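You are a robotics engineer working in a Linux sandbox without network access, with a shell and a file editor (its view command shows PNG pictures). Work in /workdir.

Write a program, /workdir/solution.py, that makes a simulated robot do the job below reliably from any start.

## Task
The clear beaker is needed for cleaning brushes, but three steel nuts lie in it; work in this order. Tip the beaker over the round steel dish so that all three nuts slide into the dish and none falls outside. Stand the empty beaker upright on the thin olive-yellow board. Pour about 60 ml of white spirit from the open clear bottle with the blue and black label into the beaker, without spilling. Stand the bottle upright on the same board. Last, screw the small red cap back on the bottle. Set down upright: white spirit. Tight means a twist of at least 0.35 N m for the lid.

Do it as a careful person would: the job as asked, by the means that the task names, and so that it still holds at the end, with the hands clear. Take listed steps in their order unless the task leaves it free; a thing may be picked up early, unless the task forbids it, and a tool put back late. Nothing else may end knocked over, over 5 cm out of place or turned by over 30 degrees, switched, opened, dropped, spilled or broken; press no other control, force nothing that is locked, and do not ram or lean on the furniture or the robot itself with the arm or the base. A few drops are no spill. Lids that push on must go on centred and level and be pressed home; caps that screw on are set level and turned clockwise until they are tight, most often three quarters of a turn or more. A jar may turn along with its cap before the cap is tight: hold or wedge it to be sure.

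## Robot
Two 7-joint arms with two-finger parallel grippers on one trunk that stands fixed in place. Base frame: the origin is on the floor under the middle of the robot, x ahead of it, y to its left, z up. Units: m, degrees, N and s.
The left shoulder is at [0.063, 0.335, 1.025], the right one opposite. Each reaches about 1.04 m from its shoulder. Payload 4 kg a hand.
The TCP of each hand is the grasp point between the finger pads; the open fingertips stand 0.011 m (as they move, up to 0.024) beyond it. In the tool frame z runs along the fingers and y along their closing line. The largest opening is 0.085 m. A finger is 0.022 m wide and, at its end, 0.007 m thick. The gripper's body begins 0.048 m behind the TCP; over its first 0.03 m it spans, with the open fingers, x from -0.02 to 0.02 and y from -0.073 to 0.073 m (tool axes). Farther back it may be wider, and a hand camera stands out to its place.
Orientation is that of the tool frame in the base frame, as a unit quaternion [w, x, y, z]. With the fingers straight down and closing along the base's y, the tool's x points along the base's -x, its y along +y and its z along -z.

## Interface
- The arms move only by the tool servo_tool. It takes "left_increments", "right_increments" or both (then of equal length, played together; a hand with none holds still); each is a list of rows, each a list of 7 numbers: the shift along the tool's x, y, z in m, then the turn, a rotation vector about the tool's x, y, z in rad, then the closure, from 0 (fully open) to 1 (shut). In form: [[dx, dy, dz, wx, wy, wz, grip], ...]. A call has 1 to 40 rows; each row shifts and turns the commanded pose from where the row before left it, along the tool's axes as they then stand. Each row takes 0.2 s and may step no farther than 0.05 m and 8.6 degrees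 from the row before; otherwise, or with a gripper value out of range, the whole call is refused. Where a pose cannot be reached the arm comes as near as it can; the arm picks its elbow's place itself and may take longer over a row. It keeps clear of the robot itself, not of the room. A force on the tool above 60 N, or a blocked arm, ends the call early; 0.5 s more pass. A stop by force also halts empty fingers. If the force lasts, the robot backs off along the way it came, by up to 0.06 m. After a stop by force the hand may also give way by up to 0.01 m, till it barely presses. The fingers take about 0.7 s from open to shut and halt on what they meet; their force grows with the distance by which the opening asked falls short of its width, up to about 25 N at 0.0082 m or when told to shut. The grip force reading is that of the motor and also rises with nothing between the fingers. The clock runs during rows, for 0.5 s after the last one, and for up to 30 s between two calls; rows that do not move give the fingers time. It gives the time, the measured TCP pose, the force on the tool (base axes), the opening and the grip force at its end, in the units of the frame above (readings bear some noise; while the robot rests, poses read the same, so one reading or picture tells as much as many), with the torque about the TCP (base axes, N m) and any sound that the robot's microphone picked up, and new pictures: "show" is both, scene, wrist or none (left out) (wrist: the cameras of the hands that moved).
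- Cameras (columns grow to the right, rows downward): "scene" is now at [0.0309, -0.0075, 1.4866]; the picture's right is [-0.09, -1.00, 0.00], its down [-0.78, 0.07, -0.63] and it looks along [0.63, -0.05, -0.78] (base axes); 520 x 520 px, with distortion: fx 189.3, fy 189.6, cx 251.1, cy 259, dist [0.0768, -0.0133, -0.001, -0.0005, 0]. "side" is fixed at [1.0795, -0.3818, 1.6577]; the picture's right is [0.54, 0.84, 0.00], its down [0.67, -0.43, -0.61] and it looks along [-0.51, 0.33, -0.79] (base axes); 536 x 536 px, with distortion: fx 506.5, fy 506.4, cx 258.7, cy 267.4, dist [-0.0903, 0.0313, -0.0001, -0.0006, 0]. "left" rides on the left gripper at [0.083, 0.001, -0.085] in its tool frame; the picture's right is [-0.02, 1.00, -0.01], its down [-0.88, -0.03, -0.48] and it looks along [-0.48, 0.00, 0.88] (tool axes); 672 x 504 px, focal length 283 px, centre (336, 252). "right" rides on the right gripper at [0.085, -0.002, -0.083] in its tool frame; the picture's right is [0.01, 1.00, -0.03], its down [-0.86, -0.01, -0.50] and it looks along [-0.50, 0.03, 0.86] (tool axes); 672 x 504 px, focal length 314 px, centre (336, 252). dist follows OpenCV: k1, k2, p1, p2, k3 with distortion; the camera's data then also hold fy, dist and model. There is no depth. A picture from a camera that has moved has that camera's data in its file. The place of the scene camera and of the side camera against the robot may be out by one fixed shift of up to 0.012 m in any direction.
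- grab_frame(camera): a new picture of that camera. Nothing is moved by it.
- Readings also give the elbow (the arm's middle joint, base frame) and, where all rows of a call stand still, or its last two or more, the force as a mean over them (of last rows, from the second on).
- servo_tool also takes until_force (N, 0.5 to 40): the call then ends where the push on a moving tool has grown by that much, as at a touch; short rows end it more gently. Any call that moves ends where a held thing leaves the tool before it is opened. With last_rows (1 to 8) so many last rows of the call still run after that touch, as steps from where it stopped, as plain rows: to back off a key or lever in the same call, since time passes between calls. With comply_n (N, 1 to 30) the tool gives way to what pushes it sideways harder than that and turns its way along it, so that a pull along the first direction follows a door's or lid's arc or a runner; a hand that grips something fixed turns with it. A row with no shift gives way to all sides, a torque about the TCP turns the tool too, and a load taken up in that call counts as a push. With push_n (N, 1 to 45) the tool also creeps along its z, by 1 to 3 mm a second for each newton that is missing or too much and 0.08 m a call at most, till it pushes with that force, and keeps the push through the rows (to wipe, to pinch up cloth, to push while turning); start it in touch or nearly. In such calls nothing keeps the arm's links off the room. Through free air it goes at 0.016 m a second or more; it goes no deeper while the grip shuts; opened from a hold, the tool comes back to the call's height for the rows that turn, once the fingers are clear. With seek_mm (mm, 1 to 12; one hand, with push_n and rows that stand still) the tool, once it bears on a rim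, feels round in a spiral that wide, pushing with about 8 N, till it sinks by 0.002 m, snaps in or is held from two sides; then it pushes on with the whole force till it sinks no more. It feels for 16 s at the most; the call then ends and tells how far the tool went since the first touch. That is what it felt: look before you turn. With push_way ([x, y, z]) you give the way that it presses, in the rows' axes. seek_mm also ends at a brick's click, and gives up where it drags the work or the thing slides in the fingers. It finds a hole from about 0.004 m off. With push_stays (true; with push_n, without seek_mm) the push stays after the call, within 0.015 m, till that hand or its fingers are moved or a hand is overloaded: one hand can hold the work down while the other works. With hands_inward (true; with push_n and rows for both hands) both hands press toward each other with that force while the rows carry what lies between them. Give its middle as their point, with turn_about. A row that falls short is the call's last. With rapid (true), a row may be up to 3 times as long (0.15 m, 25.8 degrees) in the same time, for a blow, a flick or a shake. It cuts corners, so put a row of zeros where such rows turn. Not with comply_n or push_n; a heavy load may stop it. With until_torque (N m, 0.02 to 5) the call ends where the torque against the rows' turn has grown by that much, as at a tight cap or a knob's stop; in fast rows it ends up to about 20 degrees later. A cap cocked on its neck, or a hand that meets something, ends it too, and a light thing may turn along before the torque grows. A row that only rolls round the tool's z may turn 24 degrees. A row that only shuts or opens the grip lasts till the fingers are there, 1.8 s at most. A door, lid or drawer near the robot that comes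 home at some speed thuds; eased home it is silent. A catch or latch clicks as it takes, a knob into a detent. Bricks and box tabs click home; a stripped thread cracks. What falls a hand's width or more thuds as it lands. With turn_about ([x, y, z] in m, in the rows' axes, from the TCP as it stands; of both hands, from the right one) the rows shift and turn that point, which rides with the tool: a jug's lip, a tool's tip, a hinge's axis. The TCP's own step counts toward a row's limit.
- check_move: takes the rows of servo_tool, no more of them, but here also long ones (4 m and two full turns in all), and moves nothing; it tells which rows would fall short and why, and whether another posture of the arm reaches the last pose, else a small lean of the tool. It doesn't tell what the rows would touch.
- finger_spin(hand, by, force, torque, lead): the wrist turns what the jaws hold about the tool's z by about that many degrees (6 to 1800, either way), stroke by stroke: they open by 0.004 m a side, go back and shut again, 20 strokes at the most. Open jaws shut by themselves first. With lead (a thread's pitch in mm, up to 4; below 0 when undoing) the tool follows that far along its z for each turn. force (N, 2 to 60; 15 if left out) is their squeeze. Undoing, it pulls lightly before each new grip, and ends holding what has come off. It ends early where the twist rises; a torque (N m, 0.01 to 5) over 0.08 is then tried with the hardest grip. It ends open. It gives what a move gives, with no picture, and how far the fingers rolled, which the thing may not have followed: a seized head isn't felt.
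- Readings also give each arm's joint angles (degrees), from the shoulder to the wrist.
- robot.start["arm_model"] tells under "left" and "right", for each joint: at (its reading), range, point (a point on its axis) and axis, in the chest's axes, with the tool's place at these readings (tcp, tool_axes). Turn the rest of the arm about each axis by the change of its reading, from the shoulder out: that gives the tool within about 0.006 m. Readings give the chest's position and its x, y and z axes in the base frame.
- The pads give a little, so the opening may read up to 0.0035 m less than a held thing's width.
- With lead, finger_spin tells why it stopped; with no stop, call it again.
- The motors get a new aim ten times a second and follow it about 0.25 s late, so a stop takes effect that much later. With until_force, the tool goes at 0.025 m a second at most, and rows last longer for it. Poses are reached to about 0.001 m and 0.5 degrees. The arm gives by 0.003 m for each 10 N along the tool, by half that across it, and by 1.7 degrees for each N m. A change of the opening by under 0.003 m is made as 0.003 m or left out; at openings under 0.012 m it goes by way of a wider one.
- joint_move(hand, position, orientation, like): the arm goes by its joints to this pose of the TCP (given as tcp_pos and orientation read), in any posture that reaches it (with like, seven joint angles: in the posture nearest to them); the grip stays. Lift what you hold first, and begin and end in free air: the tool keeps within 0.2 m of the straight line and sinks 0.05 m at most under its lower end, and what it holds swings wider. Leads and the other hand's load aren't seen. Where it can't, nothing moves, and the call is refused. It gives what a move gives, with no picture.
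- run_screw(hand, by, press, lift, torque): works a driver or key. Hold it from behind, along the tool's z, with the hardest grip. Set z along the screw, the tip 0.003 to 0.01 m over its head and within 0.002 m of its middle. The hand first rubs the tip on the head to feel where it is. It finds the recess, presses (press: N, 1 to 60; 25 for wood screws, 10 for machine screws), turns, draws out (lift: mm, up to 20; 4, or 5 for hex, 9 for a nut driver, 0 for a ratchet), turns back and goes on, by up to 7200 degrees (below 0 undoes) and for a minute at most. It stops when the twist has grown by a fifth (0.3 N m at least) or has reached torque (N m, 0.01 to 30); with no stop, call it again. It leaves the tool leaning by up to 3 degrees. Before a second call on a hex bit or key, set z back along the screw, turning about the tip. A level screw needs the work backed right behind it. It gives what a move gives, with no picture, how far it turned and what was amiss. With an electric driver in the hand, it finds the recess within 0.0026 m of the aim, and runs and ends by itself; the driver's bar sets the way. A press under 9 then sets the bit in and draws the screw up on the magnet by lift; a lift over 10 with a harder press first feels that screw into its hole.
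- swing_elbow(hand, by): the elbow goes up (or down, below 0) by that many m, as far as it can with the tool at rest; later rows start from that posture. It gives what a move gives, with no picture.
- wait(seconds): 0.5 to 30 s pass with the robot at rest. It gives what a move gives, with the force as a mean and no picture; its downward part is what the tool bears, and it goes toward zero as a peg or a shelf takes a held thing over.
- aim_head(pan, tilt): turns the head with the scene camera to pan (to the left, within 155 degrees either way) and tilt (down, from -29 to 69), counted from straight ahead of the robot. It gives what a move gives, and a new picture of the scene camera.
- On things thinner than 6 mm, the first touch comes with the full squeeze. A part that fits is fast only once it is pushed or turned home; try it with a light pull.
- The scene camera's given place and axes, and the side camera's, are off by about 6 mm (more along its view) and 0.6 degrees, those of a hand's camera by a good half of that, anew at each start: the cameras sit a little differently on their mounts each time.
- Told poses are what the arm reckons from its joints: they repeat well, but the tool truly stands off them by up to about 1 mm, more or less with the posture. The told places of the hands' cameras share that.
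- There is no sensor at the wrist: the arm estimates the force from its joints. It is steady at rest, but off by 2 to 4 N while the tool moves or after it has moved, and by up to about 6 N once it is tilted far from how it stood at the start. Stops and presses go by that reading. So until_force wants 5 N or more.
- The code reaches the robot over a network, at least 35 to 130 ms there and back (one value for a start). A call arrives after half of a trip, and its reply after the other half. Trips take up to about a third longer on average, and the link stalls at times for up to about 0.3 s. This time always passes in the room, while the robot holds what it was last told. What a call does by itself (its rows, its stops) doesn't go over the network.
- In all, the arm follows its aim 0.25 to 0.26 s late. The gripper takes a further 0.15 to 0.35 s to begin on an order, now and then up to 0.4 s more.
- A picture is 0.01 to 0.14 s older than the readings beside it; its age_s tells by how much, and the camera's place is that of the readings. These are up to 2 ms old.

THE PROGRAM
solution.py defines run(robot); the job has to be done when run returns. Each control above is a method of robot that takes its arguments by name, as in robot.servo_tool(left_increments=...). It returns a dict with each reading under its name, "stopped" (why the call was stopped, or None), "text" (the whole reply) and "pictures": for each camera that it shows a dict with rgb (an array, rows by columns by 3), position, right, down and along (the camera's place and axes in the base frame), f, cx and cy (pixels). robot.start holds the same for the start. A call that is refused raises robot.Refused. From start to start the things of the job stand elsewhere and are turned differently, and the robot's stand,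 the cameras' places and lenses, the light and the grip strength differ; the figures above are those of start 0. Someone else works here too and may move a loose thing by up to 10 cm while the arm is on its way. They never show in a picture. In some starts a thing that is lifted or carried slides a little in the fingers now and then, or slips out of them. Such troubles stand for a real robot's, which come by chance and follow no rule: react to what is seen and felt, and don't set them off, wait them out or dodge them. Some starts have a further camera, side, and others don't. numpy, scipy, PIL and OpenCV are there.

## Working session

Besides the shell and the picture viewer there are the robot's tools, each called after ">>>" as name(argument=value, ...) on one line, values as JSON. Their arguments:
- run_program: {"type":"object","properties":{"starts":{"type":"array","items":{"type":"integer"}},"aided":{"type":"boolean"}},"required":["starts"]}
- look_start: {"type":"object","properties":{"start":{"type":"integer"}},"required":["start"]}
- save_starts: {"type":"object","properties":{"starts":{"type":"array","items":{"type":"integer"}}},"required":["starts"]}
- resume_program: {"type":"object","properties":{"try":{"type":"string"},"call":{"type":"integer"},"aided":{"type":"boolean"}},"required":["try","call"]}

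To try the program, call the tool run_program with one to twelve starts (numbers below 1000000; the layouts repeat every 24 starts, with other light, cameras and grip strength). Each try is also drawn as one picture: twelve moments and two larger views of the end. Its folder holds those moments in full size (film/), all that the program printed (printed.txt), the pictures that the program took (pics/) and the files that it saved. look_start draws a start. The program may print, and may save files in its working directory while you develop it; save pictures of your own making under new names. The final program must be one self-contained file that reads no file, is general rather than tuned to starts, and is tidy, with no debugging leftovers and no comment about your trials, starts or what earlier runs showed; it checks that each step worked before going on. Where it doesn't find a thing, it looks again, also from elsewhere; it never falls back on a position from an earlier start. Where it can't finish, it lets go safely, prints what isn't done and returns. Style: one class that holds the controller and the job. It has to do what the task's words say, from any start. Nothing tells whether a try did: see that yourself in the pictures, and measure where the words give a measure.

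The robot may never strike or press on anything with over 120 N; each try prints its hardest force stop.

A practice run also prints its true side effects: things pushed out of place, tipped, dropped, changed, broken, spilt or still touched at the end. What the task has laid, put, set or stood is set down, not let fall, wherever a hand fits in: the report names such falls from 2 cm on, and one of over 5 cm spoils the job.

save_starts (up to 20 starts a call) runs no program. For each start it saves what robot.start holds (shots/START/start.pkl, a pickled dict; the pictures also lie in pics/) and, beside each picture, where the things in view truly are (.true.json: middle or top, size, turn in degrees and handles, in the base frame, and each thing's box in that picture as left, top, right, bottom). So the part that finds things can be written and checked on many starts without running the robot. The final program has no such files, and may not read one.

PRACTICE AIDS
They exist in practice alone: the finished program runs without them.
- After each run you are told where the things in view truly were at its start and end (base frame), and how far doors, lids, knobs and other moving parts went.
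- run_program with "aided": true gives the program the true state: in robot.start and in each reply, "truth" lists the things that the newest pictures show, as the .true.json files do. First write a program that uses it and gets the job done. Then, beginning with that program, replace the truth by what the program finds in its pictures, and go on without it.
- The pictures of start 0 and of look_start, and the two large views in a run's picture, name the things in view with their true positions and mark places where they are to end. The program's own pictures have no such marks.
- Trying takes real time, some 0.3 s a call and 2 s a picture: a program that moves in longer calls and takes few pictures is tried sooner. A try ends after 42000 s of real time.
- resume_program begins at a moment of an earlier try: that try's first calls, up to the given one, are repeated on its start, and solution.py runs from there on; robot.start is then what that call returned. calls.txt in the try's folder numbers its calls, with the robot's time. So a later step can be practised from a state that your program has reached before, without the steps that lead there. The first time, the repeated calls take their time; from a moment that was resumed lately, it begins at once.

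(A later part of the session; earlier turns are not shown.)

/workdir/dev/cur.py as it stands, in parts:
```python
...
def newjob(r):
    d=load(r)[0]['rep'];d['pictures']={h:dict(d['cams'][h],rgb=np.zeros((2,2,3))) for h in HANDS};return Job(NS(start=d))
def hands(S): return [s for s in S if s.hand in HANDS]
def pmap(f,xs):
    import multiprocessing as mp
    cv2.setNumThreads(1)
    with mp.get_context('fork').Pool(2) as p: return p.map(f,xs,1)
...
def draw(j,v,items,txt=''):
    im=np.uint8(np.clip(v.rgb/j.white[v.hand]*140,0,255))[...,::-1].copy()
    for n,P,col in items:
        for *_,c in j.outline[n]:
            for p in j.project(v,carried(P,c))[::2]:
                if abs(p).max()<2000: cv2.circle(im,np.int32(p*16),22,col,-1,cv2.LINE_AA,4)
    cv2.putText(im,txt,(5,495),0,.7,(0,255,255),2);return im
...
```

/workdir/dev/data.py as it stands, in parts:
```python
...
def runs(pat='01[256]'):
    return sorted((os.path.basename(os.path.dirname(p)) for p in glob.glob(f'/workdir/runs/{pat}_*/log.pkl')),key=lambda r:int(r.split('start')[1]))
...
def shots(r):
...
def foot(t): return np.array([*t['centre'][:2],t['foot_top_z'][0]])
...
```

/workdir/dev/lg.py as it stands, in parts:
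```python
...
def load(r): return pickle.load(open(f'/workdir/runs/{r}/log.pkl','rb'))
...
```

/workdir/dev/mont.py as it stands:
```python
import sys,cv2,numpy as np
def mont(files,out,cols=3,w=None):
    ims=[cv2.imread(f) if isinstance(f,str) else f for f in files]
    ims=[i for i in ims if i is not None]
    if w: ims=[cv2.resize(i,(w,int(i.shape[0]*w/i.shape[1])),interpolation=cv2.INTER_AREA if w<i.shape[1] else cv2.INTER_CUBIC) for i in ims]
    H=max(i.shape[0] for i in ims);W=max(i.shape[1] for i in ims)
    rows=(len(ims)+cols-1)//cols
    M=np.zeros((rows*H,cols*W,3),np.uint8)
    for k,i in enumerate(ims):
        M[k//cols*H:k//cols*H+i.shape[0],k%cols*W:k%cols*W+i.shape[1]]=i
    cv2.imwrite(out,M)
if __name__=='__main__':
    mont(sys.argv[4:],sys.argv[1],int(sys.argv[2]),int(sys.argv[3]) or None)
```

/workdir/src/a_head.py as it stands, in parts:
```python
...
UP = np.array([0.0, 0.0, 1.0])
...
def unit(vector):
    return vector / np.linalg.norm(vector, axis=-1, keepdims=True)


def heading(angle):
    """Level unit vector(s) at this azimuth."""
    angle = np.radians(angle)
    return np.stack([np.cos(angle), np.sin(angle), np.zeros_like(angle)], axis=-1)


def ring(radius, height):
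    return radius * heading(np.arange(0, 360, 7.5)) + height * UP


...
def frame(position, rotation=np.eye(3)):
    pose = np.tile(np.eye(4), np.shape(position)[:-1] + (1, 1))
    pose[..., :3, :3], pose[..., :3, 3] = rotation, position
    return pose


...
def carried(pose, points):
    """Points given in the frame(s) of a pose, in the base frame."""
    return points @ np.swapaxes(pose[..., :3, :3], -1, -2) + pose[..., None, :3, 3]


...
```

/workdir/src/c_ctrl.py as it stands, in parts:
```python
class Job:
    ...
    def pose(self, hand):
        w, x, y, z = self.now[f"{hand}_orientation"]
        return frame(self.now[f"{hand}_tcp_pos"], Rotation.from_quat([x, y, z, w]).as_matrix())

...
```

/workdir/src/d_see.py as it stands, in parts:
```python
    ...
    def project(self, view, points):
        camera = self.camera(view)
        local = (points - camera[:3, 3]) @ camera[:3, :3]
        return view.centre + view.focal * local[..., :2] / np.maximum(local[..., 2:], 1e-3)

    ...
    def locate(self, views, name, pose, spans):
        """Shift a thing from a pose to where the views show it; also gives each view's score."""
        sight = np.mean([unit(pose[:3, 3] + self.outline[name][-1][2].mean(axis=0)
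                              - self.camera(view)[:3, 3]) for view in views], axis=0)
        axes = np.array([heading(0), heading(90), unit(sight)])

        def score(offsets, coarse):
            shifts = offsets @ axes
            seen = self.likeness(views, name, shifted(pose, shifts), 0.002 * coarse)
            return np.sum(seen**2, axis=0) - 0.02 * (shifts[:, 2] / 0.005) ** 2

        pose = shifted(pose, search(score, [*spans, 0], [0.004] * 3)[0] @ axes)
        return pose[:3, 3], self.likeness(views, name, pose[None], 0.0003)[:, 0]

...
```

View /tmp/a.png

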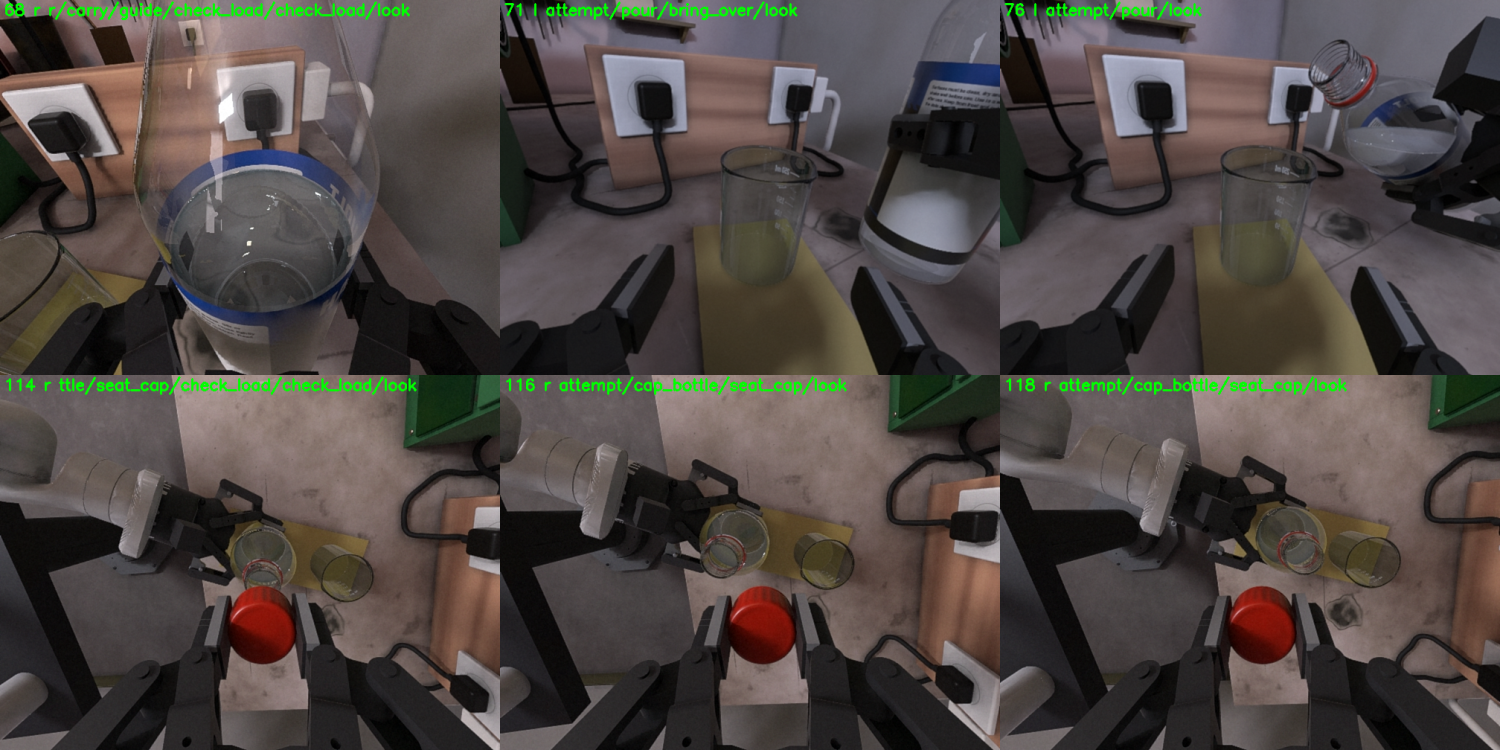

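```bash
cd /workdir/dev && cat > t_neck.py <<'E'
from cur import *
import sys
np.set_printoptions(precision=1,suppress=True,linewidth=200)
def state(r,s):
    j=newjob(r);L=load(r);e=[e for e in L if e['n']==s.n-1][0];vars(j).update(pickle.loads(e['state']));return j
if __name__=='__main__':
  for r in runs(sys.argv[1]):
    S=hands(shots(r))
    for s in S:
        if s.tag.endswith('pour/look') or ('bring_over' in s.tag and 'pour' in s.tag):
            j=state(r,s);j.now=s.now
            if 'bottle' not in s.T: continue
            t=s.T['bottle'];P=j.pose('right')@j.load['right'].seat;G=j.goal['right']@j.load['right'].seat
            c=carried(P,.1215*UP[None])[0]
            print(r,s.n,s.hand[0],'tilt goal %.1f meas %.1f true %s'%(np.degrees(np.arccos(G[2,2])),np.degrees(np.arccos(P[2,2])),t['tilt']),'cerr',(t['centre']-c)*1e3,'meas-goal neck',(carried(P,.22*UP[None])-carried(G,.22*UP[None]))[0]*1e3,'beaker err',(j.at['beaker']-foot(s.T['beaker']))*1e3 if 'beaker' in s.T else '')
  print(t)
E
python3 t_neck.py 017
```

```text
017_start3 79 r tilt goal nan meas 0.3 true 0 cerr [1.2 0.2 0.2] meas-goal neck [ 0.5 -0.5 -0.9] beaker err [ 1.5  0.  -0.6]
017_start3 81 r tilt goal nan meas 0.3 true 0 cerr [ 1.4 -0.7 -0.3] meas-goal neck [-0.  -0.3 -0.5] beaker err [ 1.5  0.  -0.6]
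017_start3 82 l tilt goal nan meas 0.3 true 0 cerr [ 1.4 -0.7 -0.3] meas-goal neck [-0.  -0.3 -0.5] beaker err [ 1.5  0.  -0.6]
017_start3 84 r tilt goal 60.0 meas 60.0 true 60 cerr [ 1.3  0.5 -0.7] meas-goal neck [-0.4 -0.3 -0.5] beaker err [ 2.1 -0.4 -0.9]
017_start3 85 l tilt goal 60.0 meas 60.0 true 60 cerr [1.3 0.5 0.3] meas-goal neck [-0.4 -0.3 -0.5] beaker err [ 2.1 -0.4 -0.9]
017_start3 87 l tilt goal 65.0 meas 65.0 true 65 cerr [ 1.1 -0.2  0.1] meas-goal neck [-0.4 -0.1 -0.7] beaker err [ 2.1 -0.4 -0.9]
017_start3 90 l tilt goal 65.0 meas 65.0 true 65 cerr [ 1.6 -0.2 -0.7] meas-goal neck [ 0.2  0.3 -0.2] beaker err [ 2.1 -0.4 -0.9]
017_start11 68 r tilt goal 0.1 meas 0.3 true 0 cerr [ 1.1  0.  -0.1] meas-goal neck [-0.   0.2 -0.5] beaker err [ 4.5 -2.3 -1. ]
017_start11 70 r tilt goal 0.0 meas 0.2 true 0 cerr [ 0.4  0.1 -0.2] meas-goal neck [-0.   0.8 -0.3] beaker err [ 4.5 -2.3 -1. ]
017_start11 71 l tilt goal 0.0 meas 0.2 true 0 cerr [ 0.4  0.1 -0.2] meas-goal neck [-0.   0.8 -0.3] beaker err [ 4.5 -2.3 -1. ]
017_start11 73 r tilt goal 60.0 meas 59.9 true 57 cerr [-2.8 -1.   0.7] meas-goal neck [-0.2 -0.1 -0.7] beaker err [ 5.9 -3.3 -2. ]
017_start11 74 l tilt goal 60.0 meas 59.9 true 57 cerr [-2.8 -1.   0.7] meas-goal neck [-0.2 -0.1 -0.7] beaker err [ 5.9 -3.3 -2. ]
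017_start11 76 l tilt goal 65.0 meas 65.0 true 62 cerr [-3.4 -1.9  0.8] meas-goal neck [ 0.1  0.6 -0.4] beaker err [ 5.9 -3.3 -2. ]
017_start11 79 l tilt goal 65.0 meas 65.0 true 62 cerr [-3.2 -1.6  0.2] meas-goal neck [ 0.2  0.5 -0.4] beaker err [ 5.9 -3.3 -2. ]
017_start13 63 r tilt goal 0.0 meas 0.2 true 0 cerr [2.  1.9 3. ] meas-goal neck [0.1 0.2 0.1] beaker err [ 3.3 -1.5 -1.6]
017_start13 64 l tilt goal 0.0 meas 0.2 true 0 cerr [2.  2.9 3. ] meas-goal neck [0.1 0.2 0.1] beaker err [ 3.3 -1.5 -1.6]
017_start13 66 r tilt goal 60.0 meas 59.8 true 60 cerr [1.9 2.9 2.1] meas-goal neck [1.4 0.  0.2] beaker err [ 2.4 -0.7 -1. ]
017_start13 67 l tilt goal 60.0 meas 59.8 true 60 cerr [1.9 2.9 2.1] meas-goal neck [1.4 0.  0.2] beaker err [ 2.4 -0.7 -1. ]
017_start13 69 l tilt goal 65.0 meas 64.9 true 65 cerr [1.5 2.2 3. ] meas-goal neck [ 0.8 -0.6 -0.3] beaker err [ 2.4 -0.7 -1. ]
017_start13 72 l tilt goal 65.0 meas 64.9 true 65 cerr [2.  2.  2.3] meas-goal neck [ 0.6 -0.3 -0.6] beaker err [ 2.4 -0.7 -1. ]
017_start14 65 r tilt goal nan meas 0.3 true 0 cerr [ 1.2 -0.2  0.2] meas-goal neck [ 0.2  0.3 -0.1] beaker err [ 0.7 -0.5 -1.7]
017_start14 66 l tilt goal nan meas 0.3 true 0 cerr [ 2.2 -0.2  0.2] meas-goal neck [ 0.2  0.3 -0.1] beaker err [ 0.7 -0.5 -1.7]
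017_start14 68 r tilt goal 60.0 meas 60.0 true 60 cerr [1.5 0.6 0.1] meas-goal neck [-0.2  0.3 -0.5] beaker err [-1.   0.2 -0.7]
017_start14 69 l tilt goal 60.0 meas 60.0 true 60 cerr [1.5 0.6 0.1] meas-goal neck [-0.2  0.3 -0.5] beaker err [-1.   0.2 -0.7]
017_start14 71 l tilt goal 65.0 meas 65.0 true 65 cerr [ 1.6  0.9 -0.3] meas-goal neck [ 0.6 -0.8 -0.4] beaker err [-1.   0.2 -0.7]
017_start14 74 l tilt goal 65.0 meas 65.0 true 65 cerr [1.3 0.6 0. ] meas-goal neck [-0.  -0.3 -0.5] beaker err [-1.   0.2 -0.7]
017_start21 85 r tilt goal nan meas 0.1 true 0 cerr [ 1.2  0.5 -0.2] meas-goal neck [-0.4  0.7  0. ] beaker err [0.2 0.4 1.4]
017_start21 87 r tilt goal 0.0 meas 0.2 true 0 cerr [ 1.2 -0.  -0. ] meas-goal neck [-0.4  0.3  0.1] beaker err [0.2 0.4 1.4]
017_start21 88 l tilt goal 0.0 meas 0.2 true 0 cerr [ 1.2 -0.  -1. ] meas-goal neck [-0.4  0.3  0.1] beaker err [0.2 0.4 1.4]
017_start21 90 r tilt goal 60.0 meas 60.0 true 60 cerr [ 0.8  0.9 -1.2] meas-goal neck [0.7 0.1 0. ] beaker err [-3.5  1.7  3.1]
017_start21 91 l tilt goal 60.0 meas 60.0 true 60 cerr [ 0.8 -0.1 -1.2] meas-goal neck [0.7 0.1 0. ] beaker err [-3.5  1.7  3.1]
017_start21 93 l tilt goal 65.0 meas 64.8 true 65 cerr [ 1.5  0.3 -1.3] meas-goal neck [-0.5  0.2  0. ] beaker err [-3.5  1.7  3.1]
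017_start21 96 l tilt goal 65.0 meas 64.8 true 65 cerr [ 0.5  0.2 -1.2] meas-goal neck [0.2 0.5 0.6] beaker err [-3.5  1.7  3.1]
017_start23 67 r tilt goal 0.0 meas 0.1 true 0 cerr [ 2.4  0.1 -0.5] meas-goal neck [-0.4  0.6  0. ] beaker err [ 0.2 -2.8  0.1]
017_start23 69 r tilt goal 0.0 meas 0.3 true 0 cerr [ 1.8  0.7 -0.1] meas-goal neck [ 0.1  0.5 -0.5] beaker err [ 0.2 -2.8  0.1]
017_start23 70 l tilt goal 0.0 meas 0.3 true 0 cerr [ 1.8 -0.3 -0.1] meas-goal neck [ 0.1  0.5 -0.5] beaker err [ 0.2 -2.8  0.1]
017_start23 72 r tilt goal 60.0 meas 60.0 true 59 cerr [ 0.  -2.  -0.5] meas-goal neck [ 0.2 -0.3 -0.6] beaker err [ 0.1 -2.6  0. ]
017_start23 73 l tilt goal 60.0 meas 60.0 true 59 cerr [ 0.  -2.  -0.5] meas-goal neck [ 0.2 -0.3 -0.6] beaker err [ 0.1 -2.6  0. ]
017_start23 75 l tilt goal 65.0 meas 65.1 true 64 cerr [-0.  -2.3 -0.4] meas-goal neck [ 0.6 -0.2 -1.2] beaker err [ 0.1 -2.6  0. ]
017_start23 78 l tilt goal 65.0 meas 65.1 true 64 cerr [ 0.9 -2.2 -1.2] meas-goal neck [-0.2  0.  -0.4] beaker err [ 0.1 -2.6  0. ]
{'name': 'white spirit bottle', 'centre': [0.712, -0.163, 0.877], 'size': [0.076, 0.076, 0.243], 'yaw': -158.0, 'tilt': 64, 'foot_top_z': [0.788, 0.967]}/workdir/dev/t_neck.py:15: RuntimeWarning: invalid value encountered in arccos
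  print(r,s.n,s.hand[0],'tilt goal %.1f meas %.1f true %s'%(np.degrees(np.arccos(G[2,2])),np.degrees(np.arccos(P[2,2])),t['tilt']),'cerr',(t['centre']-c)*1e3,'meas-goal neck',(carried(P,.22*UP[None])-carried(G,.22*UP[None]))[0]*1e3,'beaker err',(j.at['beaker']-foot(s.T['beaker']))*1e3 if 'beaker' in s.T else '')
```

```bash
cd /workdir/dev && cat > t_neck2.py <<'E'
from t_neck import *
A=[]
def crop(j,v,P,c,items,z=5,h=45):
    p=np.int32(j.project(v,c[None])[0]);im=np.uint8(np.clip(v.rgb/j.white[v.hand]*140,0,255))[...,::-1]
    im=cv2.copyMakeBorder(im,99,99,99,99,0)[p[1]+99-h:p[1]+99+h,p[0]+99-h:p[0]+99+h];im=cv2.resize(im,None,fx=z,fy=z,interpolation=cv2.INTER_CUBIC)
    for cu,col in items:
        for q in j.project(v,cu)[::2]: cv2.circle(im,np.int32((q-p+h+.5)*z),2,col,-1)
    return im
if __name__=='__main__':
  for r in runs('017'):
    S=hands(shots(r))
    s=[s for s in S if s.tag.endswith('pour/look')][0];j=state(r,s);v=vw(j,s)
    P=j.pose('right')@j.load['right'].seat
    A.append(crop(j,v,P,carried(P,.222*UP[None])[0],[(carried(P,c),(0,255,0)) for *_,c in j.outline['collar']],3,55))
  for r in runs('017'):
    S=hands(shots(r))
    s=[s for s in S if s.tag.endswith('seat_cap/look')][0];j=state(r,s);v=vw(j,s)
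    P=frame(j.at['bottle'])
    A.append(crop(j,v,P,carried(P,.222*UP[None])[0],[],3,55))
  mont(A,'/tmp/a.png',6,330)
E
python3 t_neck2.py
```

```text
(no output)
```

View /tmp/a.png

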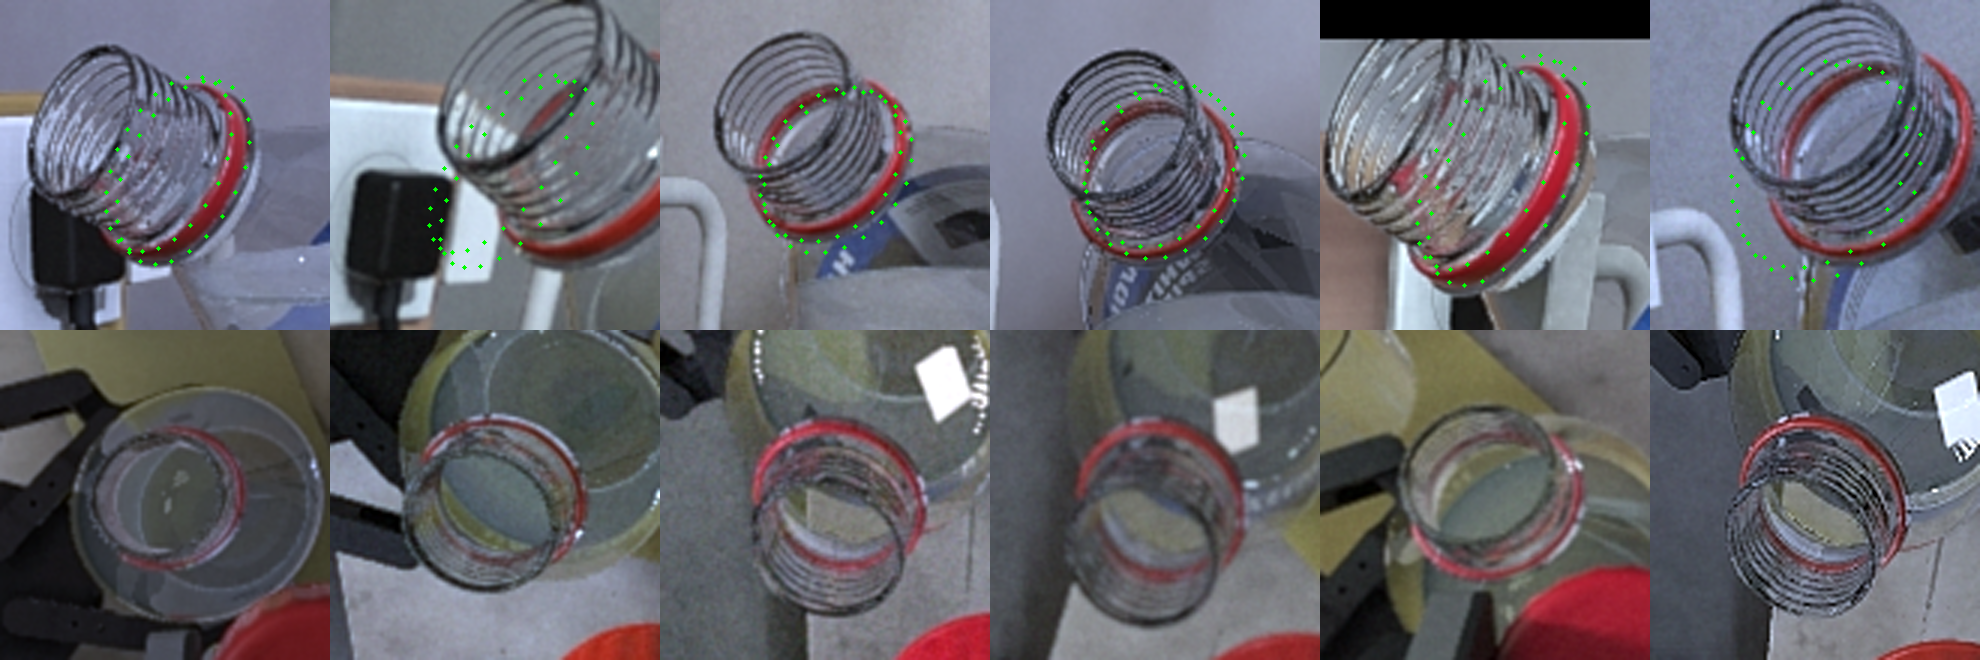

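```bash
cd /workdir/dev && python3 - <<'E'
import re
p='/workdir/src/d_see.py';s=open(p).read()
s=s.replace("axes = np.array([heading(0), heading(90), unit(sight)])","axes = np.array([pose[:3, 0], pose[:3, 1], unit(sight)])")
open(p,'w').write(s)
E
cat > t_neck3.py <<'E'
from t_neck import *
D=[]
for r in runs('017'):
    S=hands(shots(r))
    s=[s for s in S if s.tag.endswith('pour/look')][0];j=state(r,s);v=vw(j,s)
    D.append((r,j,[v],j.pose('right')@j.load['right'].seat,None))
for r in runs('017'):
    S=hands(shots(r))
    ss=[s for s in S if s.tag.endswith('seat_cap/look')][:2];j=state(r,ss[0])
    D.append((r,j,[vw(j,s) for s in ss],frame(j.at['bottle']),foot(ss[0].T['bottle'])))
def test(rings):
    out=[]
    for r,j,V,P,t in D:
        j.outline['collar']=[(c,s,ring(a,b)) for c,s,a,b in rings]
        pl,sc=j.locate(V,'collar',P,(.016,.016));out.append((pl-(P[:3,3] if t is None else t),sc.mean()))
    return out
if __name__=='__main__':
  M=[[('red','on',a,.2212)] for a in(.0144,.0148,.0152,.0156)]+[[('dark','on',a,.2425)] for a in(.0125,.013,.0135)]+[[('red','on',.015,.2212),('dark','on',.013,.2425)]]
  for m,o in zip(M,pmap(test,M)):
    print(m);print('  ',' '.join('%s%.2f'%(d*1e3,s) for d,s in o[:6]));print('  ',' '.join('%s%.2f'%(d*1e3,s) for d,s in o[6:]))
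E
python3 t_neck3.py
```

```text
[('red', 'on', 0.0144, 0.2212)]
   [ 0.4 -1.8 -0.9]0.37 [-21.6   3.7   3.3]0.38 [-3.2  5.8  2.2]0.48 [-2.6  4.  -1.5]0.34 [-3.1  2.8 -0.9]0.40 [-9.5 -3.1  1.6]0.36
   [-2.3  0.7 -0.9]0.09 [-1.9  0.9 -0.2]0.08 [-0.4 -1.1 -2.1]0.35 [-1.1  1.3 -2.6]0.24 [-1.  -0.3 -0.3]0.14 [-0.8  1.4 -0.3]0.26
[('red', 'on', 0.0148, 0.2212)]
   [ 1.9 -3.1 -1. ]0.37 [-20.4   1.9   3.1]0.37 [-1.2  3.1  1.9]0.49 [-1.1  2.5 -1.6]0.36 [-2.   2.1 -1.1]0.39 [-8.5 -3.5  1.5]0.36
   [-1.8  0.7 -1.2]0.09 [-1.5  0.4 -1. ]0.08 [-0.2 -1.9 -4. ]0.38 [-0.9  1.  -1.7]0.26 [-0.5 -0.5 -0.4]0.15 [-0.3  0.8 -0.3]0.26
[('red', 'on', 0.0152, 0.2212)]
   [ 4.8 -6.2 -1.3]0.36 [-19.5   0.6   3.2]0.34 [0.6 0.5 1.8]0.50 [ 1.9 -1.3 -1.9]0.36 [ 4.8 -5.  -1.1]0.39 [-5.4 -6.8  1.3]0.36
   [-1.4  0.5 -1.4]0.08 [-1.1  0.2 -0.7]0.07 [-0.  -2.4 -5.1]0.36 [-0.6  0.4 -2.8]0.26 [-0.1 -0.5 -0.6]0.15 [-0.4  0.2 -1.3]0.25
[('red', 'on', 0.0156, 0.2212)]
   [ 4.4 -5.1 -1. ]0.32 [-20.7   3.1   4. ]0.30 [ 3.7 -4.   1.6]0.50 [ 3.4 -3.2 -2.1]0.36 [ 6.1 -5.9 -1.2]0.39 [-5.1 -6.9  1.6]0.32
   [-0.8  0.9 -1.3]0.08 [-0.9 -0.1 -0.3]0.07 [ 0.4 -1.9 -1.7]0.30 [-0.7 -0.4 -4. ]0.24 [ 0.4 -0.4 -0.2]0.15 [-0.2 -0.5 -1.1]0.24
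[('dark', 'on', 0.0125, 0.2425)]
   [ 3.7 -2.3 -1.2]0.59 [-23.1   3.7   3.7]0.53 [1.1 0.2 1.2]0.56 [ 0.9  1.2 -2. ]0.74 [-0.5  1.7 -1.1]0.37 [-10.4  -2.3   1. ]0.46
   [-0.9 -0.4 -1. ]0.16 [-0.1 -0.6 -2.6]0.38 [ 0.6 -3.4 -5.3]0.43 [-0.1 -0.5 -2.8]0.44 [ 0.1 -1.  -0.6]0.38 [ 0.2 -0.2 -1.1]0.25
[('dark', 'on', 0.013, 0.2425)]
   [ 7.6 -5.8 -1.6]0.61 [-22.2   3.7   3.7]0.41 [ 4.1 -3.5  1.3]0.55 [ 3.9 -2.4 -2.1]0.71 [-5.3  5.3 -0.3]0.40 [-6.9 -5.8  0.9]0.47
   [-1.7 -0.3 -0.9]0.16 [ 0.1 -0.6 -3.9]0.33 [ 0.  -3.6 -5.6]0.39 [-0.6  0.5 -1.5]0.37 [ 0.3 -0.9 -2.1]0.32 [0.1 2.  0.3]0.22
[('dark', 'on', 0.0135, 0.2425)]
   [ 8.  -5.9 -1.8]0.53 [-21.1   2.1   3.2]0.39 [ 7.  -6.6  1.4]0.55 [ 2.6 -1.5 -2.7]0.54 [-2.8  3.2  0. ]0.42 [-9.  -3.4  0.3]0.44
   [-2.6 -0.8 -2. ]0.17 [ 0.1  0.7 -2.2]0.28 [-0.5 -4.  -6. ]0.35 [-1.  -0.9 -4. ]0.34 [-0.  -0.5 -3.3]0.24 [-0.4 -1.3 -0.9]0.26
[('red', 'on', 0.015, 0.2212), ('dark', 'on', 0.013, 0.2425)]
   [-1.5  1.9 -0.3]0.33 [-20.7   1.1   3.7]0.39 [ 1.5 -0.6  1.3]0.47 [ 2.1 -0.3 -2.3]0.44 [-5.2  5.3 -0.3]0.36 [-4.8 -8.2  1.1]0.40
   [-1.6 -0.2 -1.2]0.11 [ 0.2 -0.4 -3.1]0.17 [ 0.  -2.4 -4. ]0.35 [-0.8  0.8 -1.1]0.31 [-0.  -0.6 -1.4]0.23 [-0.2  0.4 -1.1]0.23
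```

```bash
cd /workdir/dev && cat > t_neck4.py <<'E'
from t_neck3 import *
M=[[('red','above',.0167,.219),('red','below',.0157,.2227)],[('dark','on',.0125,.2425)],[('dark','on',.0122,.2425)],[('red','on',.0148,.2212),('dark','on',.0125,.2425)],[('red','on',.0148,.2212),('dark','on',.0125,.2415)],[('red','on',.0148,.2212),('dark','on',.0125,.2435)]]
O=pmap(test,M)
for k,(r,j,V,P,t) in enumerate(D):
    if t is None: continue
    S=hands(shots(r));E=[]
    for s in [s for s in S if s.tag.endswith('seat_cap/look') or 'seat_cap/check' in s.tag][:3]:
        j.now=s.now;E.append((j.pose('right')@j.load['right'].seat)[:3,3]+.011*UP-s.T['cap']['centre'])
    L=load(r);e=[e for e in L if 'seat_cap' in e['tag'] and 'clock' in e['rep']][-1];j.now=e['rep']
    print(r,'cap told-true',np.mean(E,0)*1e3,'seated',((j.pose('right')@j.load['right'].seat)[:3,3]-t-.227*UP)*1e3)
    print('    ',' '.join('%s%.2f'%(o[k][0]*1e3,o[k][1]) for o in O))
E
python3 t_neck4.py
```

```text
017_start3 cap told-true [-0.4 -0.4 -5.3] seated [-1.  -0.8 -4.8]
     [-1.2  0.1 -0.8]0.07 [-0.9 -0.4 -1. ]0.16 [-0.7 -0.2 -0.1]0.15 [-1.8  0.2 -0.4]0.11 [-1.7  0.2 -0.1]0.11 [-1.8  0.1 -0.9]0.12
017_start11 cap told-true [-0.   1.   0.7] seated [-30.5 -18.1  56.1]
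     [-0.2 -0.4 -0.1]0.04 [-0.1 -0.6 -2.6]0.38 [ 0.2 -0.8 -2. ]0.39 [ 0.  -0.6 -2.5]0.19 [-0.1 -0.7 -1.5]0.19 [ 0.1 -0.7 -3.3]0.19
017_start13 cap told-true [ 0.7 -2.7 -3.9] seated [-0.4 -2.7 -3.4]
     [-0.5 -2.9 -3.3]0.30 [ 0.6 -3.4 -5.3]0.43 [ 0.6 -3.2 -4.2]0.42 [ 0.  -2.1 -3.2]0.35 [ 0.  -1.7 -1.7]0.33 [ 0.  -2.4 -4.3]0.37
017_start14 cap told-true [ 0.2 -0.8 -2. ] seated [ 1.6 -1.3 -1.1]
     [-1.  -0.3 -1.9]0.22 [-0.1 -0.5 -2.8]0.44 [ 0.1 -0.5 -2.7]0.43 [-0.9  0.8 -0.8]0.30 [-0.5  1.   0.4]0.26 [-0.8  0.6 -2.1]0.32
017_start21 cap told-true [ 0.5 -0.1 -1.2] seated [ 0.5 -0.4 -0.1]
     [ 0.5  0.6 -1.3]0.12 [ 0.1 -1.  -0.6]0.38 [-0.2 -1.2  0.7]0.34 [-0.  -1.  -0.8]0.25 [ 0.1 -0.9  0.1]0.25 [ 0.1 -0.9 -1.6]0.25
017_start23 cap told-true [ 0.   0.6 -0.3] seated [-0.   0.7  0.9]
     [-0.7 -0.6 -0.1]0.22 [ 0.2 -0.2 -1.1]0.25 [ 0.6 -0.3 -2. ]0.27 [-0.4  0.7  0.2]0.23 [-0.3  1.   0.3]0.22 [-0.5  0.6 -0.3]0.24
```

```bash
cd /workdir/dev && cat > t_dish.py <<'E'
from t_neck import *
A=[]
for r in runs('017'):
    S=hands(shots(r));o=''
    for s in S:
        if s.tag.endswith('bring_over/look'):
            n='dish' if 'empty' in s.tag else 'beaker'
            j=state(r,s);v=vw(j,s);f,sc=j.locate([v],n,frame(j.at[n]),(.008,.008));g,rv=j.locate([v],n,frame(j.at[n]),(.11,.11))
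            o+=' %s%d %s %.2f/%.2f'%(n[0],s.n,np.int32((f-j.at[n])*1e3),sc[0],rv[0])
            if n=='dish' and len(A)<12 and r[-2:] in('21','t3','11'): A.append(draw(j,v,[(n,frame(f),(0,255,0)),(n,frame(g),(0,0,255))],r+' %d'%s.n))
    print(r,o)
mont(A,'/tmp/a.png',4,450)
E
python3 t_dish.py
```

```text
017_start3  d34 [-1  0  1] 0.65/0.65 d37 [ 1  1 -3] 0.40/0.40 b82 [0 0 0] 0.48/0.48 b85 [-4  2  2] 0.47/0.46
017_start11  d26 [0 0 1] 0.76/0.76 d29 [ 1  0 -2] 0.48/0.48 b71 [1 0 0] 0.42/0.44 b74 [0 0 0] 0.44/0.44
017_start13  d26 [-3  5  5] 0.65/0.58 d29 [ 0 -2  0] 0.42/0.41 b64 [0 0 0] 0.36/0.36 b67 [0 0 0] 0.37/0.36
017_start14  d28 [-1  0  2] 0.77/0.80 d31 [ 1 -2 -1] 0.48/0.48 b66 [-1  0  0] 0.40/0.37 b69 [0 0 0] 0.52/0.52
017_start21  d28 [-1 -1  1] 0.62/0.62 d31 [ 0  1 -1] 0.31/0.55 d45 [-4 -4  3] 0.62/0.62 d48 [ 0  0 -1] 0.35/0.43 b88 [-3  1  1] 0.35/0.35 b91 [-4  1  1] 0.37/0.37
017_start23  d28 [0 0 0] 0.82/0.82 d31 [0 0 0] 0.36/0.41 b70 [0 0 0] 0.57/0.57 b73 [0 0 0] 0.55/0.55
```

View /tmp/a.png

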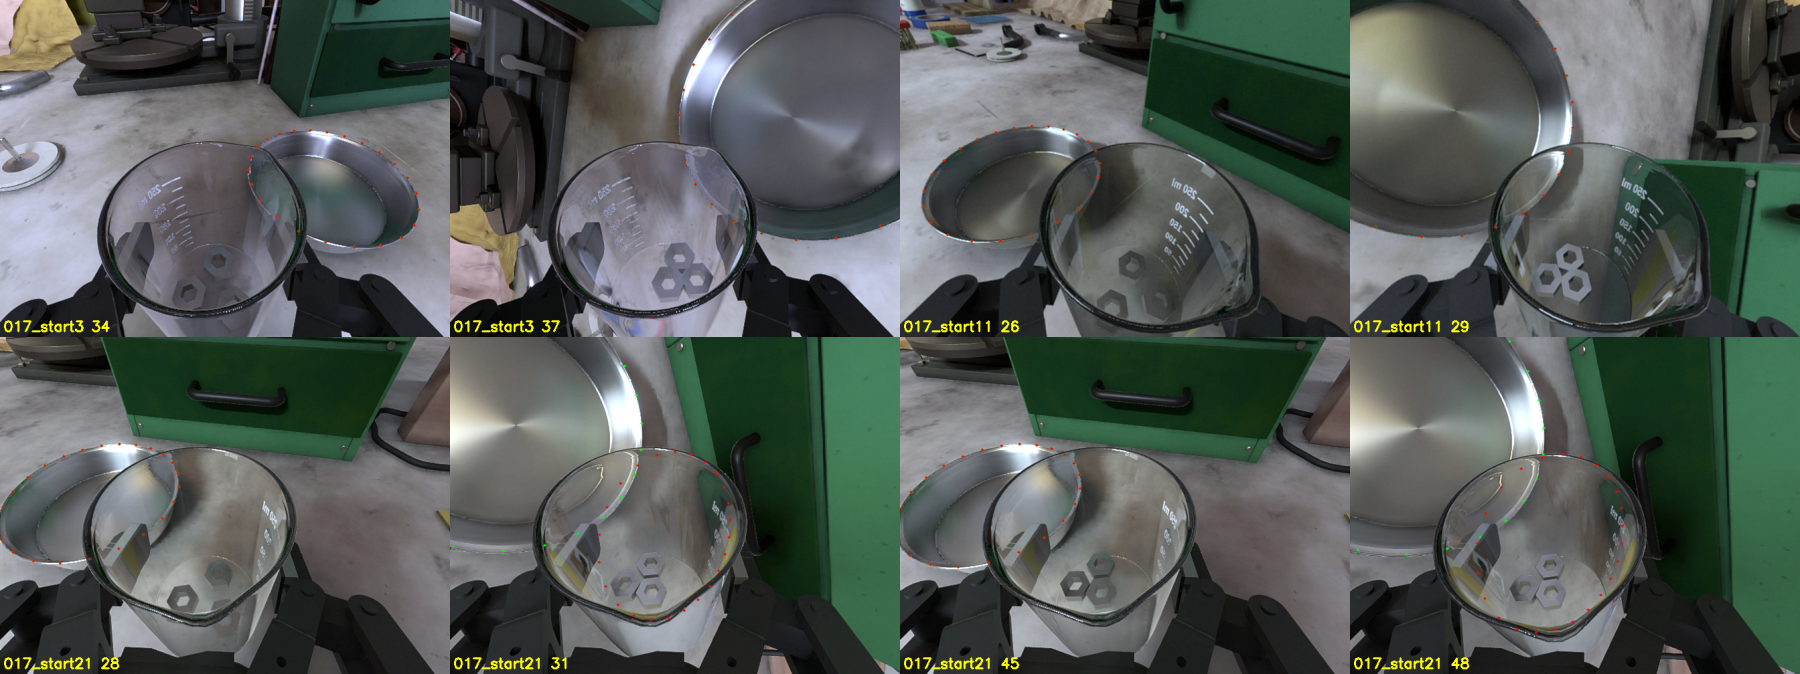

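```bash
cd /workdir/dev && cat > t_cap.py <<'E'
from t_neck import *
from t_neck2 import crop
D=[]
for r in runs('017'):
    S=hands(shots(r))
    ss=[s for s in S if s.tag.endswith('take_cap/look')][:3];j=state(r,ss[0])
    D.append((r,j,[vw(j,s) for s in ss],j.at['cap'].copy(),foot(ss[0].T['cap'])))
def test(rings):
    out=''
    for r,j,V,p,t in D:
        j.outline['cap']=[(c,s,ring(a,b)) for c,s,a,b in rings];out+='\n  %s b%.1f %s'%(r,(j.bench-t[2])*1e3,(p-t)*1e3)
        for k in(1,2,3):
            p,sc=j.locate(V[:k],'cap',frame(p),(.008,.008));out+=' %s%.2f'%((p-t)*1e3,sc[-1])
    return out
if __name__=='__main__':
  M=[[('red','above',a,.001),('red','below',b,z)] for a,b,z in((.0167,.0165,.0205),(.0167,.016,.0205),(.0163,.016,.0215),(.0163,.0155,.0215))]
  for m,o in zip(M,pmap(test,M)): print(m,o)
  A=[]
  for k in (0,2):
    for r,j,V,p,t in D:
      A.append(crop(j,V[k],None,t+.011*UP,[(t+ring(.0167,.001),(0,255,0)),(t+ring(.0165,.0205),(255,255,0))],3,55))
  mont(A,'/tmp/a.png',6,300)
E
python3 t_cap.py
```

```text
[('red', 'above', 0.0167, 0.001), ('red', 'below', 0.0165, 0.0205)] 
  017_start3 b-0.1 [ 0.5  0.8 -1.1] [ 0.3  0.1 -2.5]0.43 [-0.2 -0.2 -3.8]0.42 [-0.4 -0.4 -4.9]0.41
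  017_start11 b-1.5 [ 0.9 -0.7 -2. ] [-0.3  0.4 -4.3]0.37 [-0.4  0.8 -5. ]0.36 [ 0.3  0.2 -3.1]0.36
  017_start13 b-6.3 [ 0.7 -4.7 -5. ] [-2.8 -3.5 -5.8]0.38 [-2.1 -3.6 -4.1]0.36 [-2.4 -3.2 -3.7]0.35
  017_start14 b-2.5 [ 1.   0.3 -4.4] [-2.8 -0.5 -6.6]0.34 [-2.6 -0.3 -4.5]0.32 [-0.9  0.2 -1.7]0.34
  017_start21 b-0.3 [ 1.2 -1.  -0.2] [ 0.5 -1.2 -0. ]0.43 [ 0.7 -1.1 -0.5]0.42 [ 0.8 -1.1 -0.8]0.41
  017_start23 b-1.5 [-0.7 -0.8 -1.6] [-0.8 -1.3 -2.3]0.32 [-0.6 -1.1 -2.2]0.30 [ 0.2 -1.1 -0.4]0.27
[('red', 'above', 0.0167, 0.001), ('red', 'below', 0.016, 0.0205)] 
  017_start3 b-0.1 [ 0.5  0.8 -1.1] [ 0.3  0.1 -1. ]0.43 [-0.1  0.1 -1.4]0.42 [-0.4 -0.4 -2.3]0.41
  017_start11 b-1.5 [ 0.9 -0.7 -2. ] [-0.4  0.4 -3.1]0.38 [-0.1  0.5 -3. ]0.36 [ 0.1  0.1 -2.3]0.35
  017_start13 b-6.3 [ 0.7 -4.7 -5. ] [-2.5 -3.6 -4.4]0.38 [-2.1 -3.8 -3. ]0.36 [-1.8 -3.5 -2.5]0.38
  017_start14 b-2.5 [ 1.   0.3 -4.4] [-2.8 -0.2 -5.4]0.34 [-1.8 -0.3 -2.6]0.34 [-0.7 -0.  -1. ]0.38
  017_start21 b-0.3 [ 1.2 -1.  -0.2] [ 0.7 -1.   2.4]0.42 [ 0.7 -1.1  3.5]0.42 [ 0.7 -1.   2.2]0.41
  017_start23 b-1.5 [-0.7 -0.8 -1.6] [-0.4 -1.2 -1.4]0.32 [-0.3 -1.4 -0.9]0.31 [-0.1 -1.4 -0.2]0.27
[('red', 'above', 0.0163, 0.001), ('red', 'below', 0.016, 0.0215)] 
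  017_start3 b-0.1 [ 0.5  0.8 -1.1] [ 0.4  0.4 -1.1]0.43 [ 0.2  0.2 -1.3]0.42 [-0.1 -0.  -1.8]0.41
  017_start11 b-1.5 [ 0.9 -0.7 -2. ] [-0.2  0.1 -3.4]0.38 [-0.   0.2 -3.5]0.36 [ 0.1  0.1 -3.1]0.35
  017_start13 b-6.3 [ 0.7 -4.7 -5. ] [-2.1 -3.6 -4.6]0.38 [-1.4 -3.6 -3.1]0.36 [-1.9 -3.6 -3.5]0.39
  017_start14 b-2.5 [ 1.   0.3 -4.4] [-2.3 -0.2 -5.4]0.35 [-1.7 -0.4 -3.4]0.35 [-0.7 -0.1 -2.1]0.38
  017_start21 b-0.3 [ 1.2 -1.  -0.2] [ 0.7 -0.9  2. ]0.42 [ 0.7 -1.1  2.9]0.41 [ 0.7 -1.1  3.2]0.41
  017_start23 b-1.5 [-0.7 -0.8 -1.6] [ 0.  -1.2 -1.4]0.32 [ 0.  -1.4 -1.5]0.31 [ 0.2 -1.5 -1.1]0.27
[('red', 'above', 0.0163, 0.001), ('red', 'below', 0.0155, 0.0215)] 
  017_start3 b-0.1 [ 0.5  0.8 -1.1] [0.3 0.5 0.1]0.42 [0.1 0.3 1. ]0.41 [0.1 0.2 0.6]0.40
  017_start11 b-1.5 [ 0.9 -0.7 -2. ] [-0.1  0.  -2.7]0.38 [ 0.1 -0.2 -1.8]0.35 [ 0.5 -0.6 -1.1]0.34
  017_start13 b-6.3 [ 0.7 -4.7 -5. ] [-2.  -3.6 -3.6]0.38 [-1.3 -3.9 -1.8]0.37 [-1.4 -3.5 -2.5]0.39
  017_start14 b-2.5 [ 1.   0.3 -4.4] [-2.3 -0.3 -4.7]0.35 [-1.4 -0.3 -2.1]0.35 [-0.1  0.1 -0.8]0.39
  017_start21 b-0.3 [ 1.2 -1.  -0.2] [ 0.8 -1.1  4.6]0.41 [ 0.8 -1.1  6.6]0.42 [ 0.6 -1.2  5.7]0.41
  017_start23 b-1.5 [-0.7 -0.8 -1.6] [-0.7 -0.9 -1.6]0.31 [ 0.  -1.8 -0.6]0.33 [-0.1 -1.8 -0.5]0.32
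```

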